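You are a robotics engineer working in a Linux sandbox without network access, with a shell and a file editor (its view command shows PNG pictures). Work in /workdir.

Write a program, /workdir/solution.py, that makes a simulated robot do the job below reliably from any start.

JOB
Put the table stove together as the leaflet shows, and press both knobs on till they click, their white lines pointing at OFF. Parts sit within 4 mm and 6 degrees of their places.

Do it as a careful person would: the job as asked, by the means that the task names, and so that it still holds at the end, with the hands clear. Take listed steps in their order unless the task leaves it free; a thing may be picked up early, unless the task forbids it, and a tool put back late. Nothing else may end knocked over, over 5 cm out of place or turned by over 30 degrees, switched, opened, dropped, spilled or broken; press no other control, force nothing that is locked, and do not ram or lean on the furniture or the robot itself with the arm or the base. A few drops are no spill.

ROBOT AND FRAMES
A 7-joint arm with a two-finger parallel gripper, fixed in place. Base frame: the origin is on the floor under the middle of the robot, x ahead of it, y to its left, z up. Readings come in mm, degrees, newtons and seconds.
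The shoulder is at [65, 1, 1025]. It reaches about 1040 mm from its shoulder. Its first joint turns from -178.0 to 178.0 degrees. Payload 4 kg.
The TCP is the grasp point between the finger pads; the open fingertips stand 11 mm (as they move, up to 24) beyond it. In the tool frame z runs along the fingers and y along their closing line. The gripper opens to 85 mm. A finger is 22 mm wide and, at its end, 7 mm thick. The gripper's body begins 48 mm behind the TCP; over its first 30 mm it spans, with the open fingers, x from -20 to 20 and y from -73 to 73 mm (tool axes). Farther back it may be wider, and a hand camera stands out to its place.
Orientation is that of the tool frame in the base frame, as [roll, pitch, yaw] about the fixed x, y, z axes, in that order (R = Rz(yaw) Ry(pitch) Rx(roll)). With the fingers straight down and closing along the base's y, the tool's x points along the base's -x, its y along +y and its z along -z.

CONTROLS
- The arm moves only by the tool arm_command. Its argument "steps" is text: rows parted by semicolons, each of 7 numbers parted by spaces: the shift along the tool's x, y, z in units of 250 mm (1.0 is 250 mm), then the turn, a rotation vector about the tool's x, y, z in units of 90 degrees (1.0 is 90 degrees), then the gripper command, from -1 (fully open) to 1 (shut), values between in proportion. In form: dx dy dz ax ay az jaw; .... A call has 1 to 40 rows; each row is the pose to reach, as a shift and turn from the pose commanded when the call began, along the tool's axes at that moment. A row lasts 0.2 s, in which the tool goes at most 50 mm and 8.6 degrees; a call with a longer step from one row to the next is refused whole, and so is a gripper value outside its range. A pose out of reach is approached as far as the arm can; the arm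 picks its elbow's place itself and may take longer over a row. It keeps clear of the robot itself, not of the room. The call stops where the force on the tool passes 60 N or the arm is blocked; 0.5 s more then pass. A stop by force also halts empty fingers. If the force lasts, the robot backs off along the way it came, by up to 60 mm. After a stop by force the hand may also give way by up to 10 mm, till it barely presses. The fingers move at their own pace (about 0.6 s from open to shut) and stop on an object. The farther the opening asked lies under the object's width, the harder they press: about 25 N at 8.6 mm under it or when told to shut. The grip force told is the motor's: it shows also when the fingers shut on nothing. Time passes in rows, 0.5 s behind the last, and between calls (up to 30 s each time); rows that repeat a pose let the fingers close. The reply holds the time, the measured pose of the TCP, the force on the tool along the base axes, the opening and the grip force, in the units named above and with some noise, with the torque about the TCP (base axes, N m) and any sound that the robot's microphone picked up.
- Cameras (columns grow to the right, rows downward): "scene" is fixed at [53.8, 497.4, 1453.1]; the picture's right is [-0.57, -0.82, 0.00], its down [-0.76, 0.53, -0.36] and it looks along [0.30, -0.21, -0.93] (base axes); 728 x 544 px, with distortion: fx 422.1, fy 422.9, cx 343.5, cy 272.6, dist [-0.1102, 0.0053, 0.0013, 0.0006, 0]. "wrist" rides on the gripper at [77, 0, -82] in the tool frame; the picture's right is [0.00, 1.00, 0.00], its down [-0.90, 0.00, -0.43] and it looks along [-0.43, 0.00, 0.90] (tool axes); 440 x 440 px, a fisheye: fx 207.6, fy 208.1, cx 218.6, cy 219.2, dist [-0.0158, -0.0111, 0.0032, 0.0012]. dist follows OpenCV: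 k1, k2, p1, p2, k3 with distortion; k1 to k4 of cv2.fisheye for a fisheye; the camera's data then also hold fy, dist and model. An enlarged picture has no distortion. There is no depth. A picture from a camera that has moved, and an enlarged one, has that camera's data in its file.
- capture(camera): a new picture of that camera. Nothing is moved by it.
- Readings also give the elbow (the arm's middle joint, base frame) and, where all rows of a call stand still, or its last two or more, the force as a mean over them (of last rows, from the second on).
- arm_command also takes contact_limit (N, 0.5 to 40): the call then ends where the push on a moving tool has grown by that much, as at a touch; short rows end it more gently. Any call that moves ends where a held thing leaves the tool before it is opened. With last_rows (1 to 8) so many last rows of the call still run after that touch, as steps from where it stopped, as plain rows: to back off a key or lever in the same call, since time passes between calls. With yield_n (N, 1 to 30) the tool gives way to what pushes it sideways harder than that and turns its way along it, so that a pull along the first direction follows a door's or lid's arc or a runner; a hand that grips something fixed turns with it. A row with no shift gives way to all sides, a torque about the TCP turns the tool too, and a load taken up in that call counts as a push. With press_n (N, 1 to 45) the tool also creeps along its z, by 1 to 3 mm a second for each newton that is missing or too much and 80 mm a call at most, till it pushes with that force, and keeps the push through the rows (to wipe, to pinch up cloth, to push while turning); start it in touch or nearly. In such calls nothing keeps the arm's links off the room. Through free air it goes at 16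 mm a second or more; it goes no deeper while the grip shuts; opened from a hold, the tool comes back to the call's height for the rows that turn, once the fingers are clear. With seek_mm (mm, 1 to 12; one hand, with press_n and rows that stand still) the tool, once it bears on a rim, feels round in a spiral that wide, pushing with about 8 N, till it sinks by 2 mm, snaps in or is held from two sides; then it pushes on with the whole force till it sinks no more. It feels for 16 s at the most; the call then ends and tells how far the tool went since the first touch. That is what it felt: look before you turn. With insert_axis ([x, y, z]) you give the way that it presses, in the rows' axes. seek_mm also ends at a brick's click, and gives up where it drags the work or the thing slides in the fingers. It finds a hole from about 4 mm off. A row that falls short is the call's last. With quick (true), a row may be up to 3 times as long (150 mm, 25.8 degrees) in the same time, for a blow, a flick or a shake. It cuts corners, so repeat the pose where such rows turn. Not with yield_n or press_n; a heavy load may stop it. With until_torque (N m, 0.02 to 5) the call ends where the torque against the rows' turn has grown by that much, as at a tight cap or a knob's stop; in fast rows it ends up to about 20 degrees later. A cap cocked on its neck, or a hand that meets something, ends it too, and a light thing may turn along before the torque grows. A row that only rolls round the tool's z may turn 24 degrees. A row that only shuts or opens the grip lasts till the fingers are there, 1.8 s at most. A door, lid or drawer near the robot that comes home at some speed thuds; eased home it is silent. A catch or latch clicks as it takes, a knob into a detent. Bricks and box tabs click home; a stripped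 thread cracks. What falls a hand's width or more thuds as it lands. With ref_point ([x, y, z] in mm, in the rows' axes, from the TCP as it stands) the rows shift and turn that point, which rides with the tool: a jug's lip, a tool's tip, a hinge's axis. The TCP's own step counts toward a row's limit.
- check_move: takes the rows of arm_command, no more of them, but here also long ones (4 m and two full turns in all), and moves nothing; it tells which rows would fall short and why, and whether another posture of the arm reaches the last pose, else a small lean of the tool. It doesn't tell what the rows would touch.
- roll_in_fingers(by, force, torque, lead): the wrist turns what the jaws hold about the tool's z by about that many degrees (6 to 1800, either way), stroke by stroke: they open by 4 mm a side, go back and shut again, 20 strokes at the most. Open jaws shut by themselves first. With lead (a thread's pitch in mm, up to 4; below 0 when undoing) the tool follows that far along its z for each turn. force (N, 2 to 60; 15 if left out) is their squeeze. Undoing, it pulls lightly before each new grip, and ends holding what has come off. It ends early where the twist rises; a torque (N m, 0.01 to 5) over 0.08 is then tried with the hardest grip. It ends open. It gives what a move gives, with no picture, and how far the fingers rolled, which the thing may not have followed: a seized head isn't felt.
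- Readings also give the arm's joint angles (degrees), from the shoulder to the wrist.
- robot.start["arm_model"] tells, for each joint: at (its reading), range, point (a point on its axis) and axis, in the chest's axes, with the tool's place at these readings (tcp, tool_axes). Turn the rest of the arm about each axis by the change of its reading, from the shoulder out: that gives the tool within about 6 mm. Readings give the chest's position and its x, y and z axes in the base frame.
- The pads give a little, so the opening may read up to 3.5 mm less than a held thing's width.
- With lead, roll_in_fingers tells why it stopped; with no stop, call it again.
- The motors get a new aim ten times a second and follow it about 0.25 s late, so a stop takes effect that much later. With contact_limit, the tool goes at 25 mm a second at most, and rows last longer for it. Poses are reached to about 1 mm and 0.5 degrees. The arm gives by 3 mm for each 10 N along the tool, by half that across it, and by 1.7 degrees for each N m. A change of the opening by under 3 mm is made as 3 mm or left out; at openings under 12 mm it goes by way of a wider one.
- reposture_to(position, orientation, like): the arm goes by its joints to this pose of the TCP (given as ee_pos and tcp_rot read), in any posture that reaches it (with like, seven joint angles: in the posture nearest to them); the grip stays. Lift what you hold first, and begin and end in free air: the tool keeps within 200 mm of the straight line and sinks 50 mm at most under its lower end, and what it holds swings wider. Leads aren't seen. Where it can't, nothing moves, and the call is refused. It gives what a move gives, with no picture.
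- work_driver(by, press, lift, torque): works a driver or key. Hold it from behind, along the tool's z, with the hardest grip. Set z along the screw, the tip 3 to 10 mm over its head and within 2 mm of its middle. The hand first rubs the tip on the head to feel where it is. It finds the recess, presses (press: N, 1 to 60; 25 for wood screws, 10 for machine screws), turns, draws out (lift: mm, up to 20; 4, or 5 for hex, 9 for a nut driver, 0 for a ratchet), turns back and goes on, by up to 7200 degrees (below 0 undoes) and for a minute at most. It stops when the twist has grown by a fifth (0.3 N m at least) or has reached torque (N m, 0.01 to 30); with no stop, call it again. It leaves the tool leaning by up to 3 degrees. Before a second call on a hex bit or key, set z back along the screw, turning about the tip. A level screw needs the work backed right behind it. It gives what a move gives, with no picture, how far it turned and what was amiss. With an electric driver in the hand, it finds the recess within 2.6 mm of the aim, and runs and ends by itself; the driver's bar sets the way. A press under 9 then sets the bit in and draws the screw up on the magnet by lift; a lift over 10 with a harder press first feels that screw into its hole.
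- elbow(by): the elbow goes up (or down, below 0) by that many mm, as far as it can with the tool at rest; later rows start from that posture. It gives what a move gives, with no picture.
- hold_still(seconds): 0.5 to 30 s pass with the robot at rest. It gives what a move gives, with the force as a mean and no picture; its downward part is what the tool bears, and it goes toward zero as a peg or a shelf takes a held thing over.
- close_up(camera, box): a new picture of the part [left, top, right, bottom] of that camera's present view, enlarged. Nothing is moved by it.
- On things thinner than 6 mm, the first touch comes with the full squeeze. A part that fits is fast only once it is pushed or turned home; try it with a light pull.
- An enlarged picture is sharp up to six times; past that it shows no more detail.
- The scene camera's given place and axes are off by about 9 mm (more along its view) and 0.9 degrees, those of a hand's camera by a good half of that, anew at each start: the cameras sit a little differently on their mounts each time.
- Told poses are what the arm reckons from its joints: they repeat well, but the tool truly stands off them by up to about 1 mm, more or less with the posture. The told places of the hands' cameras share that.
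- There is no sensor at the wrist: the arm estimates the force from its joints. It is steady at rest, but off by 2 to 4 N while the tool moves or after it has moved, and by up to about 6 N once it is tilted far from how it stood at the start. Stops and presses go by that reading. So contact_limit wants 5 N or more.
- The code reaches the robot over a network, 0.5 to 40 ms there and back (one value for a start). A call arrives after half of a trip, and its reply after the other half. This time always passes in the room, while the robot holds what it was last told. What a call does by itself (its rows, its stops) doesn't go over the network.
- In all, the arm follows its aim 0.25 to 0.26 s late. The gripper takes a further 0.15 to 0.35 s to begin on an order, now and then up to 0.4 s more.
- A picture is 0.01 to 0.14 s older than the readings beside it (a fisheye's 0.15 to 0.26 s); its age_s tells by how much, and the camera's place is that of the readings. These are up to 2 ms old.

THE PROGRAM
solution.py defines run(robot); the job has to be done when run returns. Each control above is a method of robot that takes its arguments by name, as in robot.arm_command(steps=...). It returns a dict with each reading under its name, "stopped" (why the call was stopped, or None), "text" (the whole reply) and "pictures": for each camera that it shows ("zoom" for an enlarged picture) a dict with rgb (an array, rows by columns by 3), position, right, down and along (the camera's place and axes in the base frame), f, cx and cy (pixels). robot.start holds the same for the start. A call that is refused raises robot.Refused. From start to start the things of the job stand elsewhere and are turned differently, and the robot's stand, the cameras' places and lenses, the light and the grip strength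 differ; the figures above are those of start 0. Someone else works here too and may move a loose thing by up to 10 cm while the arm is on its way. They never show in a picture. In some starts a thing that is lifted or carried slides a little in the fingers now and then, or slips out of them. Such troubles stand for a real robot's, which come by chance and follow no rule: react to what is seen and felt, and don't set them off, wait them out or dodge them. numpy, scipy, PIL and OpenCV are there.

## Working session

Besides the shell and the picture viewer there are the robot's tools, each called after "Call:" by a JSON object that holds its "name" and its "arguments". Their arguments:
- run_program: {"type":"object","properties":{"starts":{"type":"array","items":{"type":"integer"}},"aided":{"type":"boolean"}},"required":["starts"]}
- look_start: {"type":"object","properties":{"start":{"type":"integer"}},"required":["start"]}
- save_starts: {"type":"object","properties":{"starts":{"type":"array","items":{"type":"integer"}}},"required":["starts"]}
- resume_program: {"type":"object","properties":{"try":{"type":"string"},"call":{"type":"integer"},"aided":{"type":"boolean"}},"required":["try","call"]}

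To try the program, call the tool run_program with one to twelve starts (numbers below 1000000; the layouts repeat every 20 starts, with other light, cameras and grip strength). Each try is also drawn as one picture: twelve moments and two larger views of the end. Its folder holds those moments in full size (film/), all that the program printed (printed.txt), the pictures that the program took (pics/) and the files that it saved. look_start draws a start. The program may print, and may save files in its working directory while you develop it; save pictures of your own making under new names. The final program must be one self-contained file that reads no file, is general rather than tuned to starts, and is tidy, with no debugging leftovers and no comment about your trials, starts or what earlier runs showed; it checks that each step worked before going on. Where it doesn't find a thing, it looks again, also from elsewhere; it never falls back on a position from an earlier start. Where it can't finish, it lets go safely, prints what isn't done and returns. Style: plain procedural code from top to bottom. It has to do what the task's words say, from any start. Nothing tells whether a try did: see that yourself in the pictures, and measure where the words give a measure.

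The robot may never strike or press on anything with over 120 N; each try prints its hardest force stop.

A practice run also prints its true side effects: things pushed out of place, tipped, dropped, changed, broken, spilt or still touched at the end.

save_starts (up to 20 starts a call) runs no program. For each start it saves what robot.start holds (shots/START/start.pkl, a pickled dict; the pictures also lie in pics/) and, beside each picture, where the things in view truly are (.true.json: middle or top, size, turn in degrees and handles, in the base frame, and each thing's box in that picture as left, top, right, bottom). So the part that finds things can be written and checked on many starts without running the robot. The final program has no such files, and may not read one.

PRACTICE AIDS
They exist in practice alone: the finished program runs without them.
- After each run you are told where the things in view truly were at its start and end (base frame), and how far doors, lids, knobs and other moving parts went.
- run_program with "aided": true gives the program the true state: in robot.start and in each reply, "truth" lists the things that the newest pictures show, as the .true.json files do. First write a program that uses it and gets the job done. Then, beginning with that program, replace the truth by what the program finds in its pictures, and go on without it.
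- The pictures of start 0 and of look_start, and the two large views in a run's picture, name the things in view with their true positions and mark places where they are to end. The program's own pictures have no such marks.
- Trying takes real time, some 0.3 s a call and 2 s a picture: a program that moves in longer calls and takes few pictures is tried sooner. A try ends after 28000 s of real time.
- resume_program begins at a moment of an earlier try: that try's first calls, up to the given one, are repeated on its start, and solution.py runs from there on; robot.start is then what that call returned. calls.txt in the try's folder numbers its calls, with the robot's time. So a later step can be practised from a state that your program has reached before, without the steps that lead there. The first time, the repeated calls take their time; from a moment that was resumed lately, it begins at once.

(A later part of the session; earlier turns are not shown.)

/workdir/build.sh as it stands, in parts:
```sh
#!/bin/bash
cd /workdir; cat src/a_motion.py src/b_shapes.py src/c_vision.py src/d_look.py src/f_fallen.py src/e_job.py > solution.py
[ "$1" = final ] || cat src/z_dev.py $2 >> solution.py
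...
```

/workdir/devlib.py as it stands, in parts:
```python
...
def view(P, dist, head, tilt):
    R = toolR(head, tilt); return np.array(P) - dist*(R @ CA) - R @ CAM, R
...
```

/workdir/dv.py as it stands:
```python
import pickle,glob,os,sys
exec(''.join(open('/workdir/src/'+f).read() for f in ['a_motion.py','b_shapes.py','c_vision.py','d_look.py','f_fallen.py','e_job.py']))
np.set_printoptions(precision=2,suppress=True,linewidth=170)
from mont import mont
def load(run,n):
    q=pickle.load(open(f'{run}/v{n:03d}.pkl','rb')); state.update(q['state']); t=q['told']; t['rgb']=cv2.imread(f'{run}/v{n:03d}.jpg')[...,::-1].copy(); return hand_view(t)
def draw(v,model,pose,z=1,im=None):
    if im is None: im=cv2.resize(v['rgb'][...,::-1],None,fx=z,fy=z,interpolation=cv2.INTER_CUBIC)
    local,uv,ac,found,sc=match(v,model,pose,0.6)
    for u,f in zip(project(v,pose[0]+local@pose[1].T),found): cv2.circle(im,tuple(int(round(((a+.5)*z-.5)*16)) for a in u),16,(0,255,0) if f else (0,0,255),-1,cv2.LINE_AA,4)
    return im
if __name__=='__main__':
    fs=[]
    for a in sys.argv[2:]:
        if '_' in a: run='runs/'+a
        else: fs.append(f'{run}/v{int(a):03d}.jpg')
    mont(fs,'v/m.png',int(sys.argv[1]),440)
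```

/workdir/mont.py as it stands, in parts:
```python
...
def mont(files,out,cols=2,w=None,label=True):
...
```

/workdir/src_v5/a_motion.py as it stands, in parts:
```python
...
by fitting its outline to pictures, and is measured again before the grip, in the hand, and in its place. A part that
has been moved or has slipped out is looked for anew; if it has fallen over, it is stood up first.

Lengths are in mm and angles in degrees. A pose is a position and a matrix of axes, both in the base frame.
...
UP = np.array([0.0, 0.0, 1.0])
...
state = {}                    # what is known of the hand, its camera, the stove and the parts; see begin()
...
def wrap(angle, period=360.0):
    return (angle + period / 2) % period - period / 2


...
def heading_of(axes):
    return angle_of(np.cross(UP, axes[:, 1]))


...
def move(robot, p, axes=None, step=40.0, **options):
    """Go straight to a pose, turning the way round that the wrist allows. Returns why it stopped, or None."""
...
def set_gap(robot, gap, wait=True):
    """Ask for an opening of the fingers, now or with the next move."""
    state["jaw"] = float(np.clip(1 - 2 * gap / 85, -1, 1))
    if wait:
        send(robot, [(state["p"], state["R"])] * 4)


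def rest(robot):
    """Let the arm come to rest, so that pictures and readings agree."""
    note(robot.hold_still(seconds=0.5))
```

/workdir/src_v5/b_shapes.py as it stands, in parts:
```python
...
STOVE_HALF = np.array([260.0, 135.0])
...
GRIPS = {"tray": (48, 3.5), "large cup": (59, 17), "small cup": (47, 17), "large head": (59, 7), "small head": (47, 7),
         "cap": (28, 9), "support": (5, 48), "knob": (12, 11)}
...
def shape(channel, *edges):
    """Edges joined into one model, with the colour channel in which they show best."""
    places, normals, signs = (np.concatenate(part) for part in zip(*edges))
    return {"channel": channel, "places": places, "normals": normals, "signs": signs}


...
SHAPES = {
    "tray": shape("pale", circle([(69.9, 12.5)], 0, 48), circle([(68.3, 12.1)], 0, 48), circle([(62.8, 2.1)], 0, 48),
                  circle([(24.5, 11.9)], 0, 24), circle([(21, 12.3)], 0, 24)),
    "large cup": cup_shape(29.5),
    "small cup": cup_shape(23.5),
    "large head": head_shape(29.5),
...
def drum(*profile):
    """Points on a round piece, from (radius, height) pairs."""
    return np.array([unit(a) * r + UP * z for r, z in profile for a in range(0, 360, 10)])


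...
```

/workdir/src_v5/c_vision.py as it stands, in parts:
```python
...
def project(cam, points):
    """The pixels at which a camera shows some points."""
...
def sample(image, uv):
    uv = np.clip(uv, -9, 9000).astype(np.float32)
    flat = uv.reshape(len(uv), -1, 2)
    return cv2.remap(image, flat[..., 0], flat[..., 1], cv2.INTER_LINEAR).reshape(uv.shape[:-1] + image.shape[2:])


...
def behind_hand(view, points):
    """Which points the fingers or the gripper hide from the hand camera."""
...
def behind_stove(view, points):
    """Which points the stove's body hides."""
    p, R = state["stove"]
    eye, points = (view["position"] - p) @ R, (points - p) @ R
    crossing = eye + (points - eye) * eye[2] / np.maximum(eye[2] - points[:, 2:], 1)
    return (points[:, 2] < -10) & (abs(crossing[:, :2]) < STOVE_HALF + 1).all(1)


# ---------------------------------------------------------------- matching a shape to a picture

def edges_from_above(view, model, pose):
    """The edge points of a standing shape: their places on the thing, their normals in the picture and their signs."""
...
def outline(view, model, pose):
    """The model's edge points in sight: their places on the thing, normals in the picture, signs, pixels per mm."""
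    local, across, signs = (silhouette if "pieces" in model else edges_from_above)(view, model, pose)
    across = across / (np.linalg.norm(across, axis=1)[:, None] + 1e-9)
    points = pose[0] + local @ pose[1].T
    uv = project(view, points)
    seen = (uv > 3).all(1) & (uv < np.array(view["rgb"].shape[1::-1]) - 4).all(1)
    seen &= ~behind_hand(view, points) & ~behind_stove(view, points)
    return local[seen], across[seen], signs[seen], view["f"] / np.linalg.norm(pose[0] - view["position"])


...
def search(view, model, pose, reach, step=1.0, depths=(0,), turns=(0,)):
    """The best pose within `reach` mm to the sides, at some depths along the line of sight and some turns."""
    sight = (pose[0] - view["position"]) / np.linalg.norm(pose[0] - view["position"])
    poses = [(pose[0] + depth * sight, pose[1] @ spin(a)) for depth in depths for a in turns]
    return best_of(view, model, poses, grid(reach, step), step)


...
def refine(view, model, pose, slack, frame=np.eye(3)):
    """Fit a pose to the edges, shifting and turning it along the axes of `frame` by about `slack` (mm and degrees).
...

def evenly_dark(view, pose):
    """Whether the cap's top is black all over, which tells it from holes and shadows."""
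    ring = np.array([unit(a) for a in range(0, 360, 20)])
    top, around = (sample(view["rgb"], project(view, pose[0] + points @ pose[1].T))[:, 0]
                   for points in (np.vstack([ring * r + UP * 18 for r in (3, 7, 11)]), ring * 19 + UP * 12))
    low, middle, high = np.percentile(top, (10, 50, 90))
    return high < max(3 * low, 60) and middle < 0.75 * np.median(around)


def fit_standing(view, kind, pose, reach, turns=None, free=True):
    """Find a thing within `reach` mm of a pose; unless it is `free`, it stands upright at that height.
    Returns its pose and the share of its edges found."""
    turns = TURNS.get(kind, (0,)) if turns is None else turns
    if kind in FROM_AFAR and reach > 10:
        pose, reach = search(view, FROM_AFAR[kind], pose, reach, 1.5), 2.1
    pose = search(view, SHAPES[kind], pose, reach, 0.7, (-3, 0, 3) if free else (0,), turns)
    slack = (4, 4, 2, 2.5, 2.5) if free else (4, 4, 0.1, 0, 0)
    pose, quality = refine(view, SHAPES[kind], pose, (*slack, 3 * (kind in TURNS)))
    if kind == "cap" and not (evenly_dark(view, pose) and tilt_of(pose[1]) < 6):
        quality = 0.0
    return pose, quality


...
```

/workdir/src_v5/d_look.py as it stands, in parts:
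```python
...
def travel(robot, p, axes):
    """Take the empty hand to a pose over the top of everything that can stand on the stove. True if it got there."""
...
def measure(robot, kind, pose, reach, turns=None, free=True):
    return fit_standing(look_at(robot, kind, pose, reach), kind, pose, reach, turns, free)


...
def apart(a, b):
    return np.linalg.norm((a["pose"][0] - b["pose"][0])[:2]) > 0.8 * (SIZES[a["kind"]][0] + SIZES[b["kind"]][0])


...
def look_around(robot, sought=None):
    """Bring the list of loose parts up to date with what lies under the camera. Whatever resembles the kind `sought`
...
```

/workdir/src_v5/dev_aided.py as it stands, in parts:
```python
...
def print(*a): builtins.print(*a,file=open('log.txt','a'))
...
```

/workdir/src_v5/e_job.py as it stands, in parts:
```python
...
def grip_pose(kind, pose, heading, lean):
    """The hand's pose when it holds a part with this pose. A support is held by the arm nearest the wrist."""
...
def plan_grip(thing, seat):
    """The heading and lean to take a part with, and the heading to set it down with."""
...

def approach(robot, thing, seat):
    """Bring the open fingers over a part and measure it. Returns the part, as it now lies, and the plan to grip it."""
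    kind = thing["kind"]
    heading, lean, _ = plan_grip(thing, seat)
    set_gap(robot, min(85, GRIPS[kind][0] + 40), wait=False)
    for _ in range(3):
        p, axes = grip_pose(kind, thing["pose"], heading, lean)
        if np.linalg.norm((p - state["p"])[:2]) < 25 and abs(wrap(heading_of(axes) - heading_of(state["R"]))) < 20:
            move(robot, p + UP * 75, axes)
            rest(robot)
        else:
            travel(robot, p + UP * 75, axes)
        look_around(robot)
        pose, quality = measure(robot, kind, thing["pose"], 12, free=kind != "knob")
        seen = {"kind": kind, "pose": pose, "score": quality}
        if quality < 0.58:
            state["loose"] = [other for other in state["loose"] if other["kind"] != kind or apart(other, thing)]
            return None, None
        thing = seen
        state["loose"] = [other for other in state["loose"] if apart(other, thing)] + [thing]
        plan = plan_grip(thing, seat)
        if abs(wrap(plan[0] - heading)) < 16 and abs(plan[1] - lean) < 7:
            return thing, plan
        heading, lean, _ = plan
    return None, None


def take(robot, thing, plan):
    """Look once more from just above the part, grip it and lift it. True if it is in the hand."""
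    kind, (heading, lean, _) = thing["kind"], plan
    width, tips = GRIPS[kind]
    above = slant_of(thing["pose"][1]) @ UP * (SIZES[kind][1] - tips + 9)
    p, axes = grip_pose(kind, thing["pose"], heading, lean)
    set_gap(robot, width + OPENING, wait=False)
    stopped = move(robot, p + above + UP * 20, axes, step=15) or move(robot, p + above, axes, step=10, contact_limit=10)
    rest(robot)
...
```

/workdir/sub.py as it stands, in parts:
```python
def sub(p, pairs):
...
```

```bash
cd /workdir && python3 - <<'E'
from sub import sub
sub('src/c_vision.py',[
(('def evenly_dark(view, pose):','def fit_standing('),'''def evenly_dark(view, pose):
    """Whether what shows of the cap's top is black all over, which tells it from holes and shadows."""
    def shades(*profile):
        points = pose[0] + drum(*profile) @ pose[1].T
        return sample(view["rgb"], project(view, points))[unhidden(view, points), 0]

    top, around = shades((3, 18), (7, 18), (11, 18)), shades((19, 12))
    if min(len(top), len(around)) < 10:
        return False
    low, middle, high = np.percentile(top, (10, 50, 90))
    return high < max(3 * low, 60) and middle < 0.75 * np.median(around)


'''),
('''    return (points[:, 2] < -10) & (abs(crossing[:, :2]) < STOVE_HALF + 1).all(1)
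''','''    return (points[:, 2] < -10) & (abs(crossing[:, :2]) < STOVE_HALF + 1).all(1)


def unhidden(view, points):
    return ~behind_hand(view, points) & ~behind_stove(view, points)
'''),
('''    seen = (uv > 3).all(1) & (uv < np.array(view["rgb"].shape[1::-1]) - 4).all(1)
    seen &= ~behind_hand(view, points) & ~behind_stove(view, points)
''','''    seen = (uv > 3).all(1) & (uv < np.array(view["rgb"].shape[1::-1]) - 4).all(1) & unhidden(view, points)
'''),
])
sub('src/e_job.py',[
(('def approach(robot, thing, seat):','def take(robot'),'''def approach(robot, thing, seat):
    """Bring the open fingers over a part and measure it. Returns the part, as it now lies, and the plan to grip it."""
    kind, plan = thing["kind"], plan_grip(thing, seat)
    set_gap(robot, min(85, GRIPS[kind][0] + 40), wait=False)
    for measured_before in (False, True, True):
        p, axes = grip_pose(kind, thing["pose"], *plan[:2])
        if np.linalg.norm((p - state["p"])[:2]) < 25 and abs(wrap(heading_of(axes) - heading_of(state["R"]))) < 20:
            move(robot, p + UP * 75, axes)
            rest(robot)
        else:
            travel(robot, p + UP * 75, axes)
        look_around(robot)
        pose, quality = measure(robot, kind, thing["pose"], 12, free=kind != "knob")
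        if quality < 0.58:
            state["loose"] = [other for other in state["loose"] if other["kind"] != kind or apart(other, thing)]
            break
        stayed = measured_before and np.linalg.norm(pose[0] - thing["pose"][0]) < 4
        thing = {"kind": kind, "pose": pose, "score": quality}
        state["loose"] = [other for other in state["loose"] if apart(other, thing)] + [thing]
        tried, plan = plan, plan_grip(thing, seat)
        if abs(wrap(plan[0] - tried[0])) < 16 and abs(plan[1] - tried[1]) < 7:
            return thing, plan
        if stayed:
            return thing, tried
    return None, None


'''),
])
E
cat > t4.py <<'E'
exec(open("dv.py").read().split("if __name__")[0])
run='runs/031_start1'
for n in (152,153,161,169,176,190):
    v=load(run,n); pose=(np.array([156.2,526,740]),np.eye(3))
    print(n, fit_standing(v,'cap',pose,3,free=False)[1])
    pose,q=refine(v,SHAPES['cap'],search(v,SHAPES['cap'],pose,3,0.7),(4,4,0.1,0,0,0))
    points = pose[0] + drum((3, 18), (7, 18), (11, 18)) @ pose[1].T
    s=sample(v["rgb"], project(v, points))[unhidden(v, points), 0]
    print('  ',q,len(s),np.percentile(s,(10,50,90)) if len(s) else None)
E
python3 t4.py; grep -n "stands_at\|find_fallen\|fit_lying\|turn_up" runs/031_start6/log.txt | cut -c1-200 | head -60
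```

```text
152 1.0
   1.0 39 [51.  56.  73.2]
153 1.0
   1.0 24 [28.1 49.  70.4]
161 0.0
   1.0 99 [18. 39. 62.]
169 0.0
   1.0 99 [20.  42.  64.2]
176 1.0
   1.0 25 [26.2 45.  64. ]
190 1.0
   1.0 23 [29.  44.  62.4]
76:  [222 p67] fit_lying (large cup [345.4 525.4 810. ]) -> ([336.6 525.3 839.6]y-98.9t90.4 0.47) 
77:  [222 p67] fit_lying (large cup [351.8 389.4 740. ]) -> ([351.9 387.8 747.6]y-166.9t176.0 0.90) 
78:  [226 p68] fit_lying (large cup [351.8 389.4 740. ]) -> ([351.8 388.5 746.5]y173.9t179.4 0.90) 
79:  [226 p68] stands_at  -> True 
80:  [226 p68] stands_at  -> True 
81:  [226 p68] fit_lying (large cup [336.8 534.9 740. ]) -> ([335.9 536.1 769.5]y-145.6t90.9 0.70) 
82:  [226 p68] fit_lying (large cup [206.8 327.4 740. ]) -> ([211.3 335.4 767.5]y117.6t52.3 0.65) 
83:  [226 p68] fit_lying (large cup [365.3 278.4 740. ]) -> ([369.3 281.3 769.5]y-91.7t88.9 0.38) 
84:  [226 p68] fit_lying (large cup [443.8 614.4 810. ]) -> ([446.4 614.5 837.8]y-26.1t49.8 0.49) 
85: [226 p68] find_fallen (large cup) -> None 
89:  [239 p78] fit_lying (large cup [345.4 525.4 810. ]) -> ([330.6 530.8 841.3]y36.0t88.2 0.39) 
90:  [239 p78] fit_lying (large cup [351.9 390.  740. ]) -> ([351.9 388.2 747.6]y-162.5t179.5 0.80) 
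91:  [243 p79] fit_lying (large cup [351.9 390.  740. ]) -> ([351.9 388.4 747.1]y-174.2t178.8 0.80) 
92:  [243 p79] stands_at  -> True 
93:  [243 p79] stands_at  -> True 
94:  [243 p79] fit_lying (large cup [338.4 534.  740. ]) -> ([336.2 535.1 769.5]y23.5t89.5 0.57) 
95:  [243 p79] fit_lying (large cup [207.9 329.  740. ]) -> ([212.8 338.  767.7]y123.5t50.9 0.58) 
96:  [243 p79] fit_lying (large cup [453.4 584.  810. ]) -> ([462.1 589.6 839.7]y-10.2t93.2 0.56) 
97:  [243 p79] fit_lying (large cup [364.4 279.  740. ]) -> ([369.1 281.6 769.4]y-100.2t88.8 0.44) 
98: [243 p79] find_fallen (large cup) -> None 
100:  [253 p86] fit_lying (large cup [445.1 680.4 810. ]) -> ([447.1 676.9 837.5]y-90.9t49.5 0.42) 
101:  [253 p86] fit_lying (large cup [406.1 633.9 810. ]) -> ([409.  619.8 837.2]y60.7t48.4 0.47) 
102:  [253 p86] fit_lying (large cup [317.1 514.4 810. ]) -> ([311.8 522.9 837.8]y-153.7t52.4 0.62) 
103:  [253 p86] fit_lying (large cup [290.6 789.4 740. ]) -> ([291.  790.8 767.8]y89.0t49.3 0.41) 
104:  [253 p86] fit_lying (large cup [435.6 746.9 810. ]) -> ([432.9 744.9 837.9]y55.2t50.9 0.46) 
105: [253 p86] find_fallen (large cup) -> None 
109:  [264 p95] fit_lying (large cup [ 87.2 383.5 740. ]) -> ([ 86.6 381.5 748. ]y168.6t171.4 0.68) 
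110:  [264 p95] fit_lying (large cup [325.2 408.  740. ]) -> ([329.4 404.  770. ]y-120.9t90.9 0.60) 
111:  [264 p95] fit_lying (large cup [308.2 521.  740. ]) -> ([313.3 509.6 768.8]y149.8t90.0 0.51) 
112:  [264 p95] fit_lying (large cup [255.7 787.  740. ]) -> ([251.1 788.6 767.5]y-26.3t45.9 0.53) 
113:  [264 p95] fit_lying (large cup [331.7 619.5 810. ]) -> ([327.2 616.9 819.4]y169.7t178.3 0.45) 
114: [264 p95] find_fallen (large cup) -> None 
118:  [275 p104] fit_lying (large cup [352.6 389.8 740. ]) -> ([352.3 388.3 747.1]y-174.2t178.0 0.97) 
119:  [279 p105] fit_lying (large cup [352.6 389.8 740. ]) -> ([351.7 388.4 746.7]y-170.3t179.3 0.97) 
120:  [279 p105] stands_at  -> True 
121:  [279 p105] stands_at  -> True 
122:  [279 p105] fit_lying (large cup [247.1 231.3 740. ]) -> ([247.5 230.1 748. ]y-176.7t178.2 0.47) 
123:  [279 p105] fit_lying (large cup [490.1 222.8 740. ]) -> ([485.2 222.  767.4]y-156.6t52.1 0.40) 
124:  [279 p105] fit_lying (large cup [556.6 172.8 740. ]) -> ([555.  173.  769.1]y172.1t93.1 0.48) 
125:  [279 p105] fit_lying (large cup [588.6 441.3 810. ]) -> ([587.1 444.  837.6]y0.2t53.6 0.55) 
126: [279 p105] find_fallen (large cup) -> None 
131:  [292 p115] fit_lying (large cup [416.2  80.9 740. ]) -> ([405.4  78.4 748. ]y-170.9t176.5 0.63) 
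132:  [292 p115] fit_lying (large cup [510.2 206.4 740. ]) -> ([515.5 194.6 769.2]y76.1t90.6 0.53) 
133:  [292 p115] fit_lying (large cup [571.7 159.4 740. ]) -> ([566.5 153.9 767.8]y-125.9t49.2 0.50) 
134:  [292 p115] fit_lying (large cup [664.2 -74.1 740. ]) -> ([662.7 -76.7 769.6]y-156.2t92.4 0.45) 
135:  [292 p115] fit_lying (large cup [565.2 340.9 740. ]) -> ([568.5 337.9 767.7]y37.0t50.5 0.48) 
136: [292 p115] find_fallen (large cup) -> None 
138:  [301 p122] fit_lying (large cup [665.9 428.1 810. ]) -> ([658.9 429.5 837.9]y-139.4t50.0 0.49) 
139:  [301 p122] fit_lying (large cup [577.4 170.1 740. ]) -> ([573.8 172.3 767.7]y123.5t51.2 0.50) 
140:  [301 p122] fit_lying (large cup [691.9 504.6 810. ]) -> ([698.1 516.2 838.6]y-132.2t89.0 0.29) 
141:  [301 p122] fit_lying (large cup [902.4 296.6 740. ]) -> ([895.1 303.2 769.5]y-84.2t88.2 0.30) 
142:  [301 p122] fit_lying (large cup [856.9 269.6 740. ]) -> ([863.4 266.7 767.6]y-47.2t49.3 0.38) 
143: [301 p122] find_fallen (large cup) -> None 
147:  [312 p131] fit_lying (large cup [351.8 391.  740. ]) -> ([352.1 388.8 747.7]y-171.0t178.1 0.90) 
148:  [316 p132] fit_lying (large cup [351.8 391.  740. ]) -> ([351.7 388.3 746.6]y169.9t179.6 0.90) 
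149:  [316 p132] stands_at  -> True 
150:  [316 p132] stands_at  -> True 
151:  [316 p132] fit_lying (large cup [405.3 429.  810. ]) -> ([408.2 429.1 836.1]y117.3t49.4 0.51) 
152:  [316 p132] fit_lying (large cup [641.8 545.  810. ]) -> ([636.6 546.3 841.2]y48.8t51.6 0.50) 
153:  [316 p132] fit_lying (large cup [407.8 674.  810. ]) -> ([407.5 671.2 840.4]y135.5t48.5 0.39) 
```

```bash
cd /workdir && python3 dv.py 3 031_start1 152 153 161 169 176 190; grep -n "stands_at\|turn_up" runs/031_start6/log.txt | cut -c1-200 | tail -20
```

```text
79:  [226 p68] stands_at  -> True 
80:  [226 p68] stands_at  -> True 
92:  [243 p79] stands_at  -> True 
93:  [243 p79] stands_at  -> True 
120:  [279 p105] stands_at  -> True 
121:  [279 p105] stands_at  -> True 
149:  [316 p132] stands_at  -> True 
150:  [316 p132] stands_at  -> True 
162:  [333 p143] stands_at  -> True 
163:  [333 p143] stands_at  -> True 
175:  [350 p154] stands_at  -> True 
176:  [350 p154] stands_at  -> True 
188:  [367 p165] stands_at  -> True 
189:  [367 p165] stands_at  -> True 
199:  [382 p174] stands_at  -> False 
202: [395 p174] turn_up  -> [533.4 516.9 839.7] [36.1, 37.4, -16.3, 107.6, -19.2, -20.6, 25.1]
```

View /workdir/v/m.png

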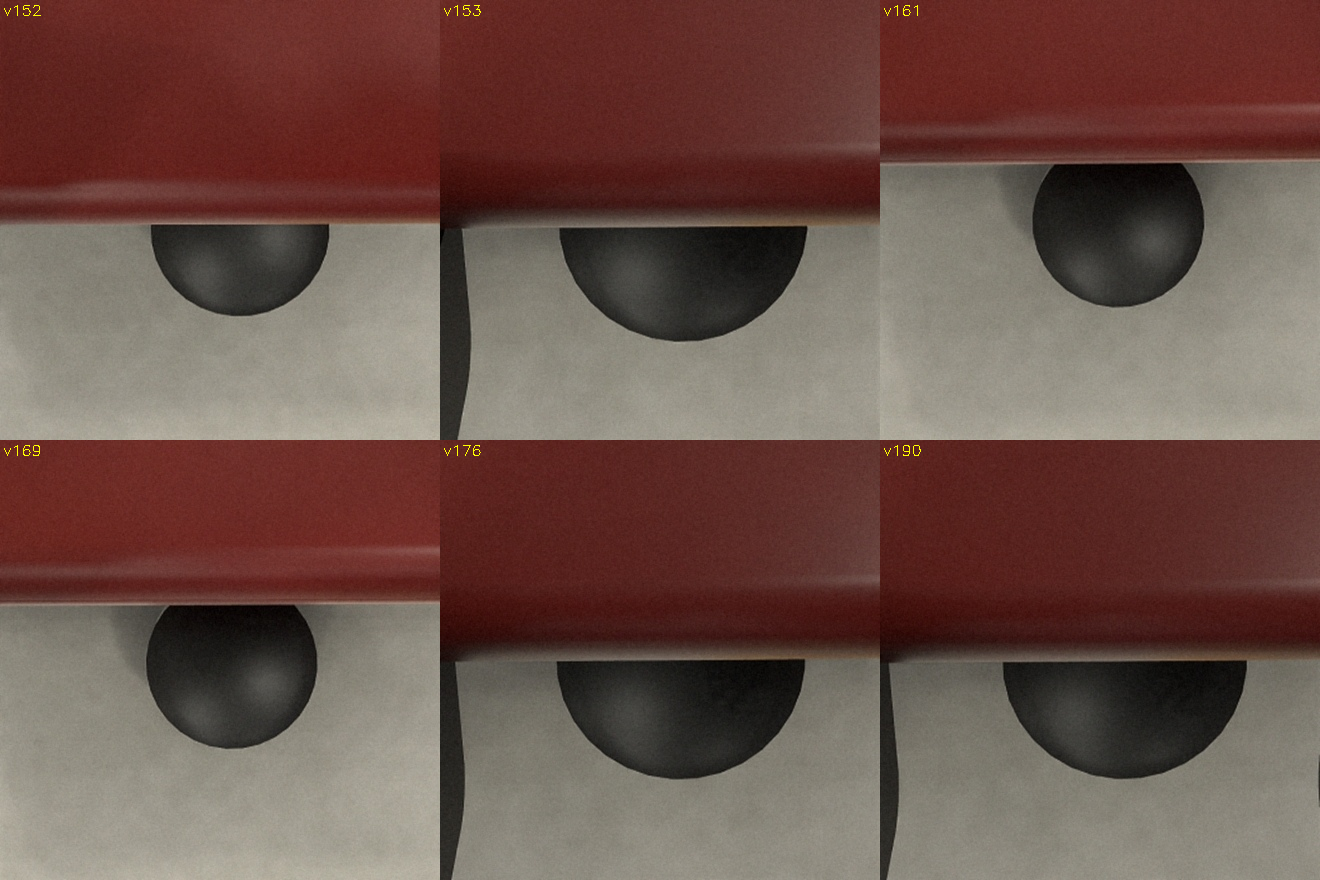

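```bash
cd /workdir && cat > t5.py <<'E'
exec(open("dv.py").read().split("if __name__")[0])
import re
rows=[]
for run in sorted(glob.glob('runs/0[12][3-9]_start*')+glob.glob('runs/03*_start*')):
    if not os.path.exists(run+'/log.txt'): continue
    for l in open(run+'/log.txt'):
        m=re.search(r'p(\d+)\] measure \(cap .*?-> \(\[(.*?)\]y(.*?)t(.*?) ([\d.]+)\)',l)
        if not m: continue
        n=int(m.group(1))
        try: v=load(run,n)
        except Exception as e: continue
        pose=(np.array(m.group(2).split(),float),np.eye(3))
        pose,q=refine(v,SHAPES['cap'],pose,(1,1,0.1,0,0,0))
        if q<0.55: continue
        def shades(*profile):
            points = pose[0] + drum(*profile) @ pose[1].T
            return sample(v["rgb"], project(v, points))[unhidden(v, points), 0]
        top,around=shades((3,18),(7,18),(11,18)),shades((19,12))
        if min(len(top),len(around))<10: print('few',run,n,len(top),len(around)); continue
        lo,mi,hi=np.percentile(top,(10,50,90)); ar=np.median(around)
        rows.append((run,n,q,lo,mi,hi,ar,float(m.group(5)),evenly_dark(v,pose)))
print(len(rows), sum(r[-1] for r in rows))
ok=np.array([r[2:7] for r in rows if r[-1]])
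print('ok hi',np.percentile(ok[:,3],(5,50,95,100)),'hi/lo',np.percentile(ok[:,3]/ok[:,1],(5,50,95,100)),'hi/ar',np.percentile(ok[:,3]/ok[:,4],(5,50,95,100)),'mid/ar',np.percentile(ok[:,2]/ok[:,4],(5,50,95,100)))
bad=[r for r in rows if not r[-1]]
for r in bad: print(r[0][5:],r[1],*['%.2f'%x for x in r[2:8]])
pickle.dump(bad,open('v/bad.pkl','wb'))
mont([f'{r[0]}/v{r[1]:03d}.jpg' for r in bad][:48],'v/m.png',8,190)
E
python3 t5.py
```

```text
430 377
ok hi [ 42.84  65.    87.12 101.3 ] hi/lo [nan nan nan nan] hi/ar [0.38 0.5  0.82 1.11] mid/ar [0.27 0.35 0.57 0.64]
015_start37 109 0.58 39.70 46.00 59.60 55.00 0.59
015_start39 113 0.62 14.00 109.00 121.90 102.00 0.55
015_start39 125 0.91 41.50 165.00 178.00 147.00 0.91
015_start39 131 0.59 3.00 24.00 108.90 151.50 0.59
015_start39 132 0.78 2.00 12.00 87.00 127.00 0.83
015_start39 136 0.59 2.00 23.00 110.00 150.00 0.56
015_start39 137 0.70 2.00 12.00 86.30 128.50 0.69
015_start39 140 0.56 1.00 23.50 116.60 126.00 0.48
015_start39 142 0.72 2.00 12.00 88.60 131.00 0.72
015_start39 146 0.56 2.00 22.50 108.00 148.00 0.53
015_start39 147 0.67 2.00 14.00 95.60 138.50 0.69
015_start39 151 0.62 2.00 22.00 106.00 145.00 0.61
015_start39 152 0.62 2.00 13.00 93.30 135.50 0.72
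015_start39 157 0.59 2.00 12.50 88.60 128.50 0.77
015_start39 162 0.72 2.00 15.50 86.30 123.00 0.69
015_start39 167 0.70 2.00 30.50 90.30 126.50 0.69
017_start110 94 0.70 26.70 80.00 89.30 97.00 0.00
017_start110 97 0.61 20.70 83.00 90.30 103.00 0.00
017_start110 106 0.78 22.70 71.00 113.00 106.50 0.00
017_start110 116 0.89 42.40 152.00 163.30 134.00 0.00
017_start110 118 0.64 30.00 89.00 94.30 119.00 0.00
017_start110 125 0.70 30.40 80.00 87.00 96.50 0.00
017_start110 127 0.64 25.00 89.00 98.30 114.50 0.00
017_start110 138 0.88 24.40 75.00 113.60 114.00 0.00
017_start110 146 0.69 15.70 81.00 87.00 95.50 0.00
017_start110 150 0.83 32.70 91.00 97.00 108.00 0.00
019_start110 2 0.64 25.70 76.00 91.30 115.00 0.00
024_start0 151 0.75 29.00 91.00 95.00 76.00 0.00
024_start0 162 0.78 29.00 90.00 94.00 76.00 0.00
024_start17 252 0.64 39.00 120.00 122.30 96.50 0.00
024_start17 263 0.64 39.70 124.00 127.00 147.50 0.00
024_start17 274 0.61 46.00 139.00 142.00 166.50 0.00
024_start5 154 0.67 33.00 99.00 101.00 84.00 0.00
024_start5 165 0.69 35.00 107.50 111.00 134.50 0.00
024_start5 176 0.67 34.00 103.00 107.00 131.00 0.00
024_start5 187 0.66 16.70 37.00 96.00 139.50 0.00
024_start5 188 0.58 36.70 47.00 127.00 89.50 0.52
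024_start5 200 0.58 16.00 35.00 87.00 134.00 0.00
024_start5 229 0.62 25.00 36.50 86.50 71.00 0.00
024_start5 240 0.61 14.70 35.00 85.30 129.00 0.00
024_start8 176 0.72 36.70 111.00 113.00 88.50 0.00
024_start8 187 0.64 34.00 108.00 112.00 138.00 0.00
024_start8 198 0.61 34.00 108.00 113.00 140.00 0.00
025_start122 74 0.94 26.00 103.00 105.00 119.00 0.00
026_start5 166 0.56 29.70 91.00 95.00 124.50 0.00
026_start5 266 0.56 19.70 38.50 87.50 123.50 0.00
026_start5 295 0.59 23.00 43.00 77.00 140.00 0.00
026_start5 311 0.59 18.00 35.50 65.00 120.50 0.00
030_start5 89 0.72 26.70 86.50 89.00 115.50 0.00
030_start5 101 0.58 17.00 37.00 96.30 141.00 0.00
030_start5 113 0.59 18.70 41.00 97.00 149.00 0.00
031_start1 161 1.00 18.00 40.00 61.00 135.00 0.00
031_start1 169 1.00 21.40 43.00 64.20 141.00 0.00/workdir/t5.py:24: RuntimeWarning: invalid value encountered in divide
  print('ok hi',np.percentile(ok[:,3],(5,50,95,100)),'hi/lo',np.percentile(ok[:,3]/ok[:,1],(5,50,95,100)),'hi/ar',np.percentile(ok[:,3]/ok[:,4],(5,50,95,100)),'mid/ar',np.percentile(ok[:,2]/ok[:,4],(5,50,95,100)))
```

```bash
cd /workdir && python3 - <<'E'
from sub import sub
sub('src/c_vision.py',[
('''    low, middle, high = np.percentile(top, (10, 50, 90))
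    return high < max(3 * low, 60) and middle < 0.75 * np.median(around)
''','''    (low, middle, high), ground = np.percentile(top, (10, 50, 90)), np.median(around)
    return high < max(3 * low, 60, 0.5 * ground) and middle < 0.75 * ground
''')])
sub('src/a_motion.py',[
('''has been moved or has slipped out is looked for anew; if it has fallen over, it is stood up first.
''','''has been moved or has slipped out is looked for anew: one that leans on something is taken as it lies, and one that has
fallen over is stood up first.
''')])
E
python3 t4.py; ./build.sh final; awk 'length>120' solution.py; python3 - <<'E'
import re,ast
s=open('/workdir/solution.py').read()
t=ast.parse(s)
names=[n.name for n in t.body if isinstance(n,ast.FunctionDef)]
for n in t.body:
    if isinstance(n,ast.Assign):
        for tg in n.targets:
            names+=[x.id for x in ast.walk(tg) if isinstance(x,ast.Name)]
for n in names:
    if len(re.findall(r'\b'+n+r'\b',s))<2: print('unused',n)
for k in set(re.findall(r'state\["([a-z A-Z]+)"\]',s)): 
    c=len(re.findall(r'state\["'+k+r'"\]',s))
    if c<2: print(k,c)
E
python3 -m pyflakes solution.py 2>/dev/null; grep -n "open(\|import\|truth\|print" solution.py
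```

```text
152 1.0
   1.0 39 [51.  56.  73.2]
153 1.0
   1.0 24 [28.1 49.  70.4]
161 1.0
   1.0 99 [18. 39. 62.]
169 1.0
   1.0 99 [20.  42.  64.2]
176 1.0
   1.0 25 [26.2 45.  64. ]
190 1.0
   1.0 23 [29.  44.  62.4]
1468 solution.py
unused run
lens 1
11:import cv2
12:import numpy as np
13:from scipy.optimize import least_squares
14:from scipy.spatial.transform import Rotation
1445:        print("The stove was not found.")
1461:        print("The robot refused a call:", refusal)
1466:        print("Not done:", ", ".join(kind for kind, _ in left))
1468:        print("The stove is put together, with both knobs at OFF.")
```

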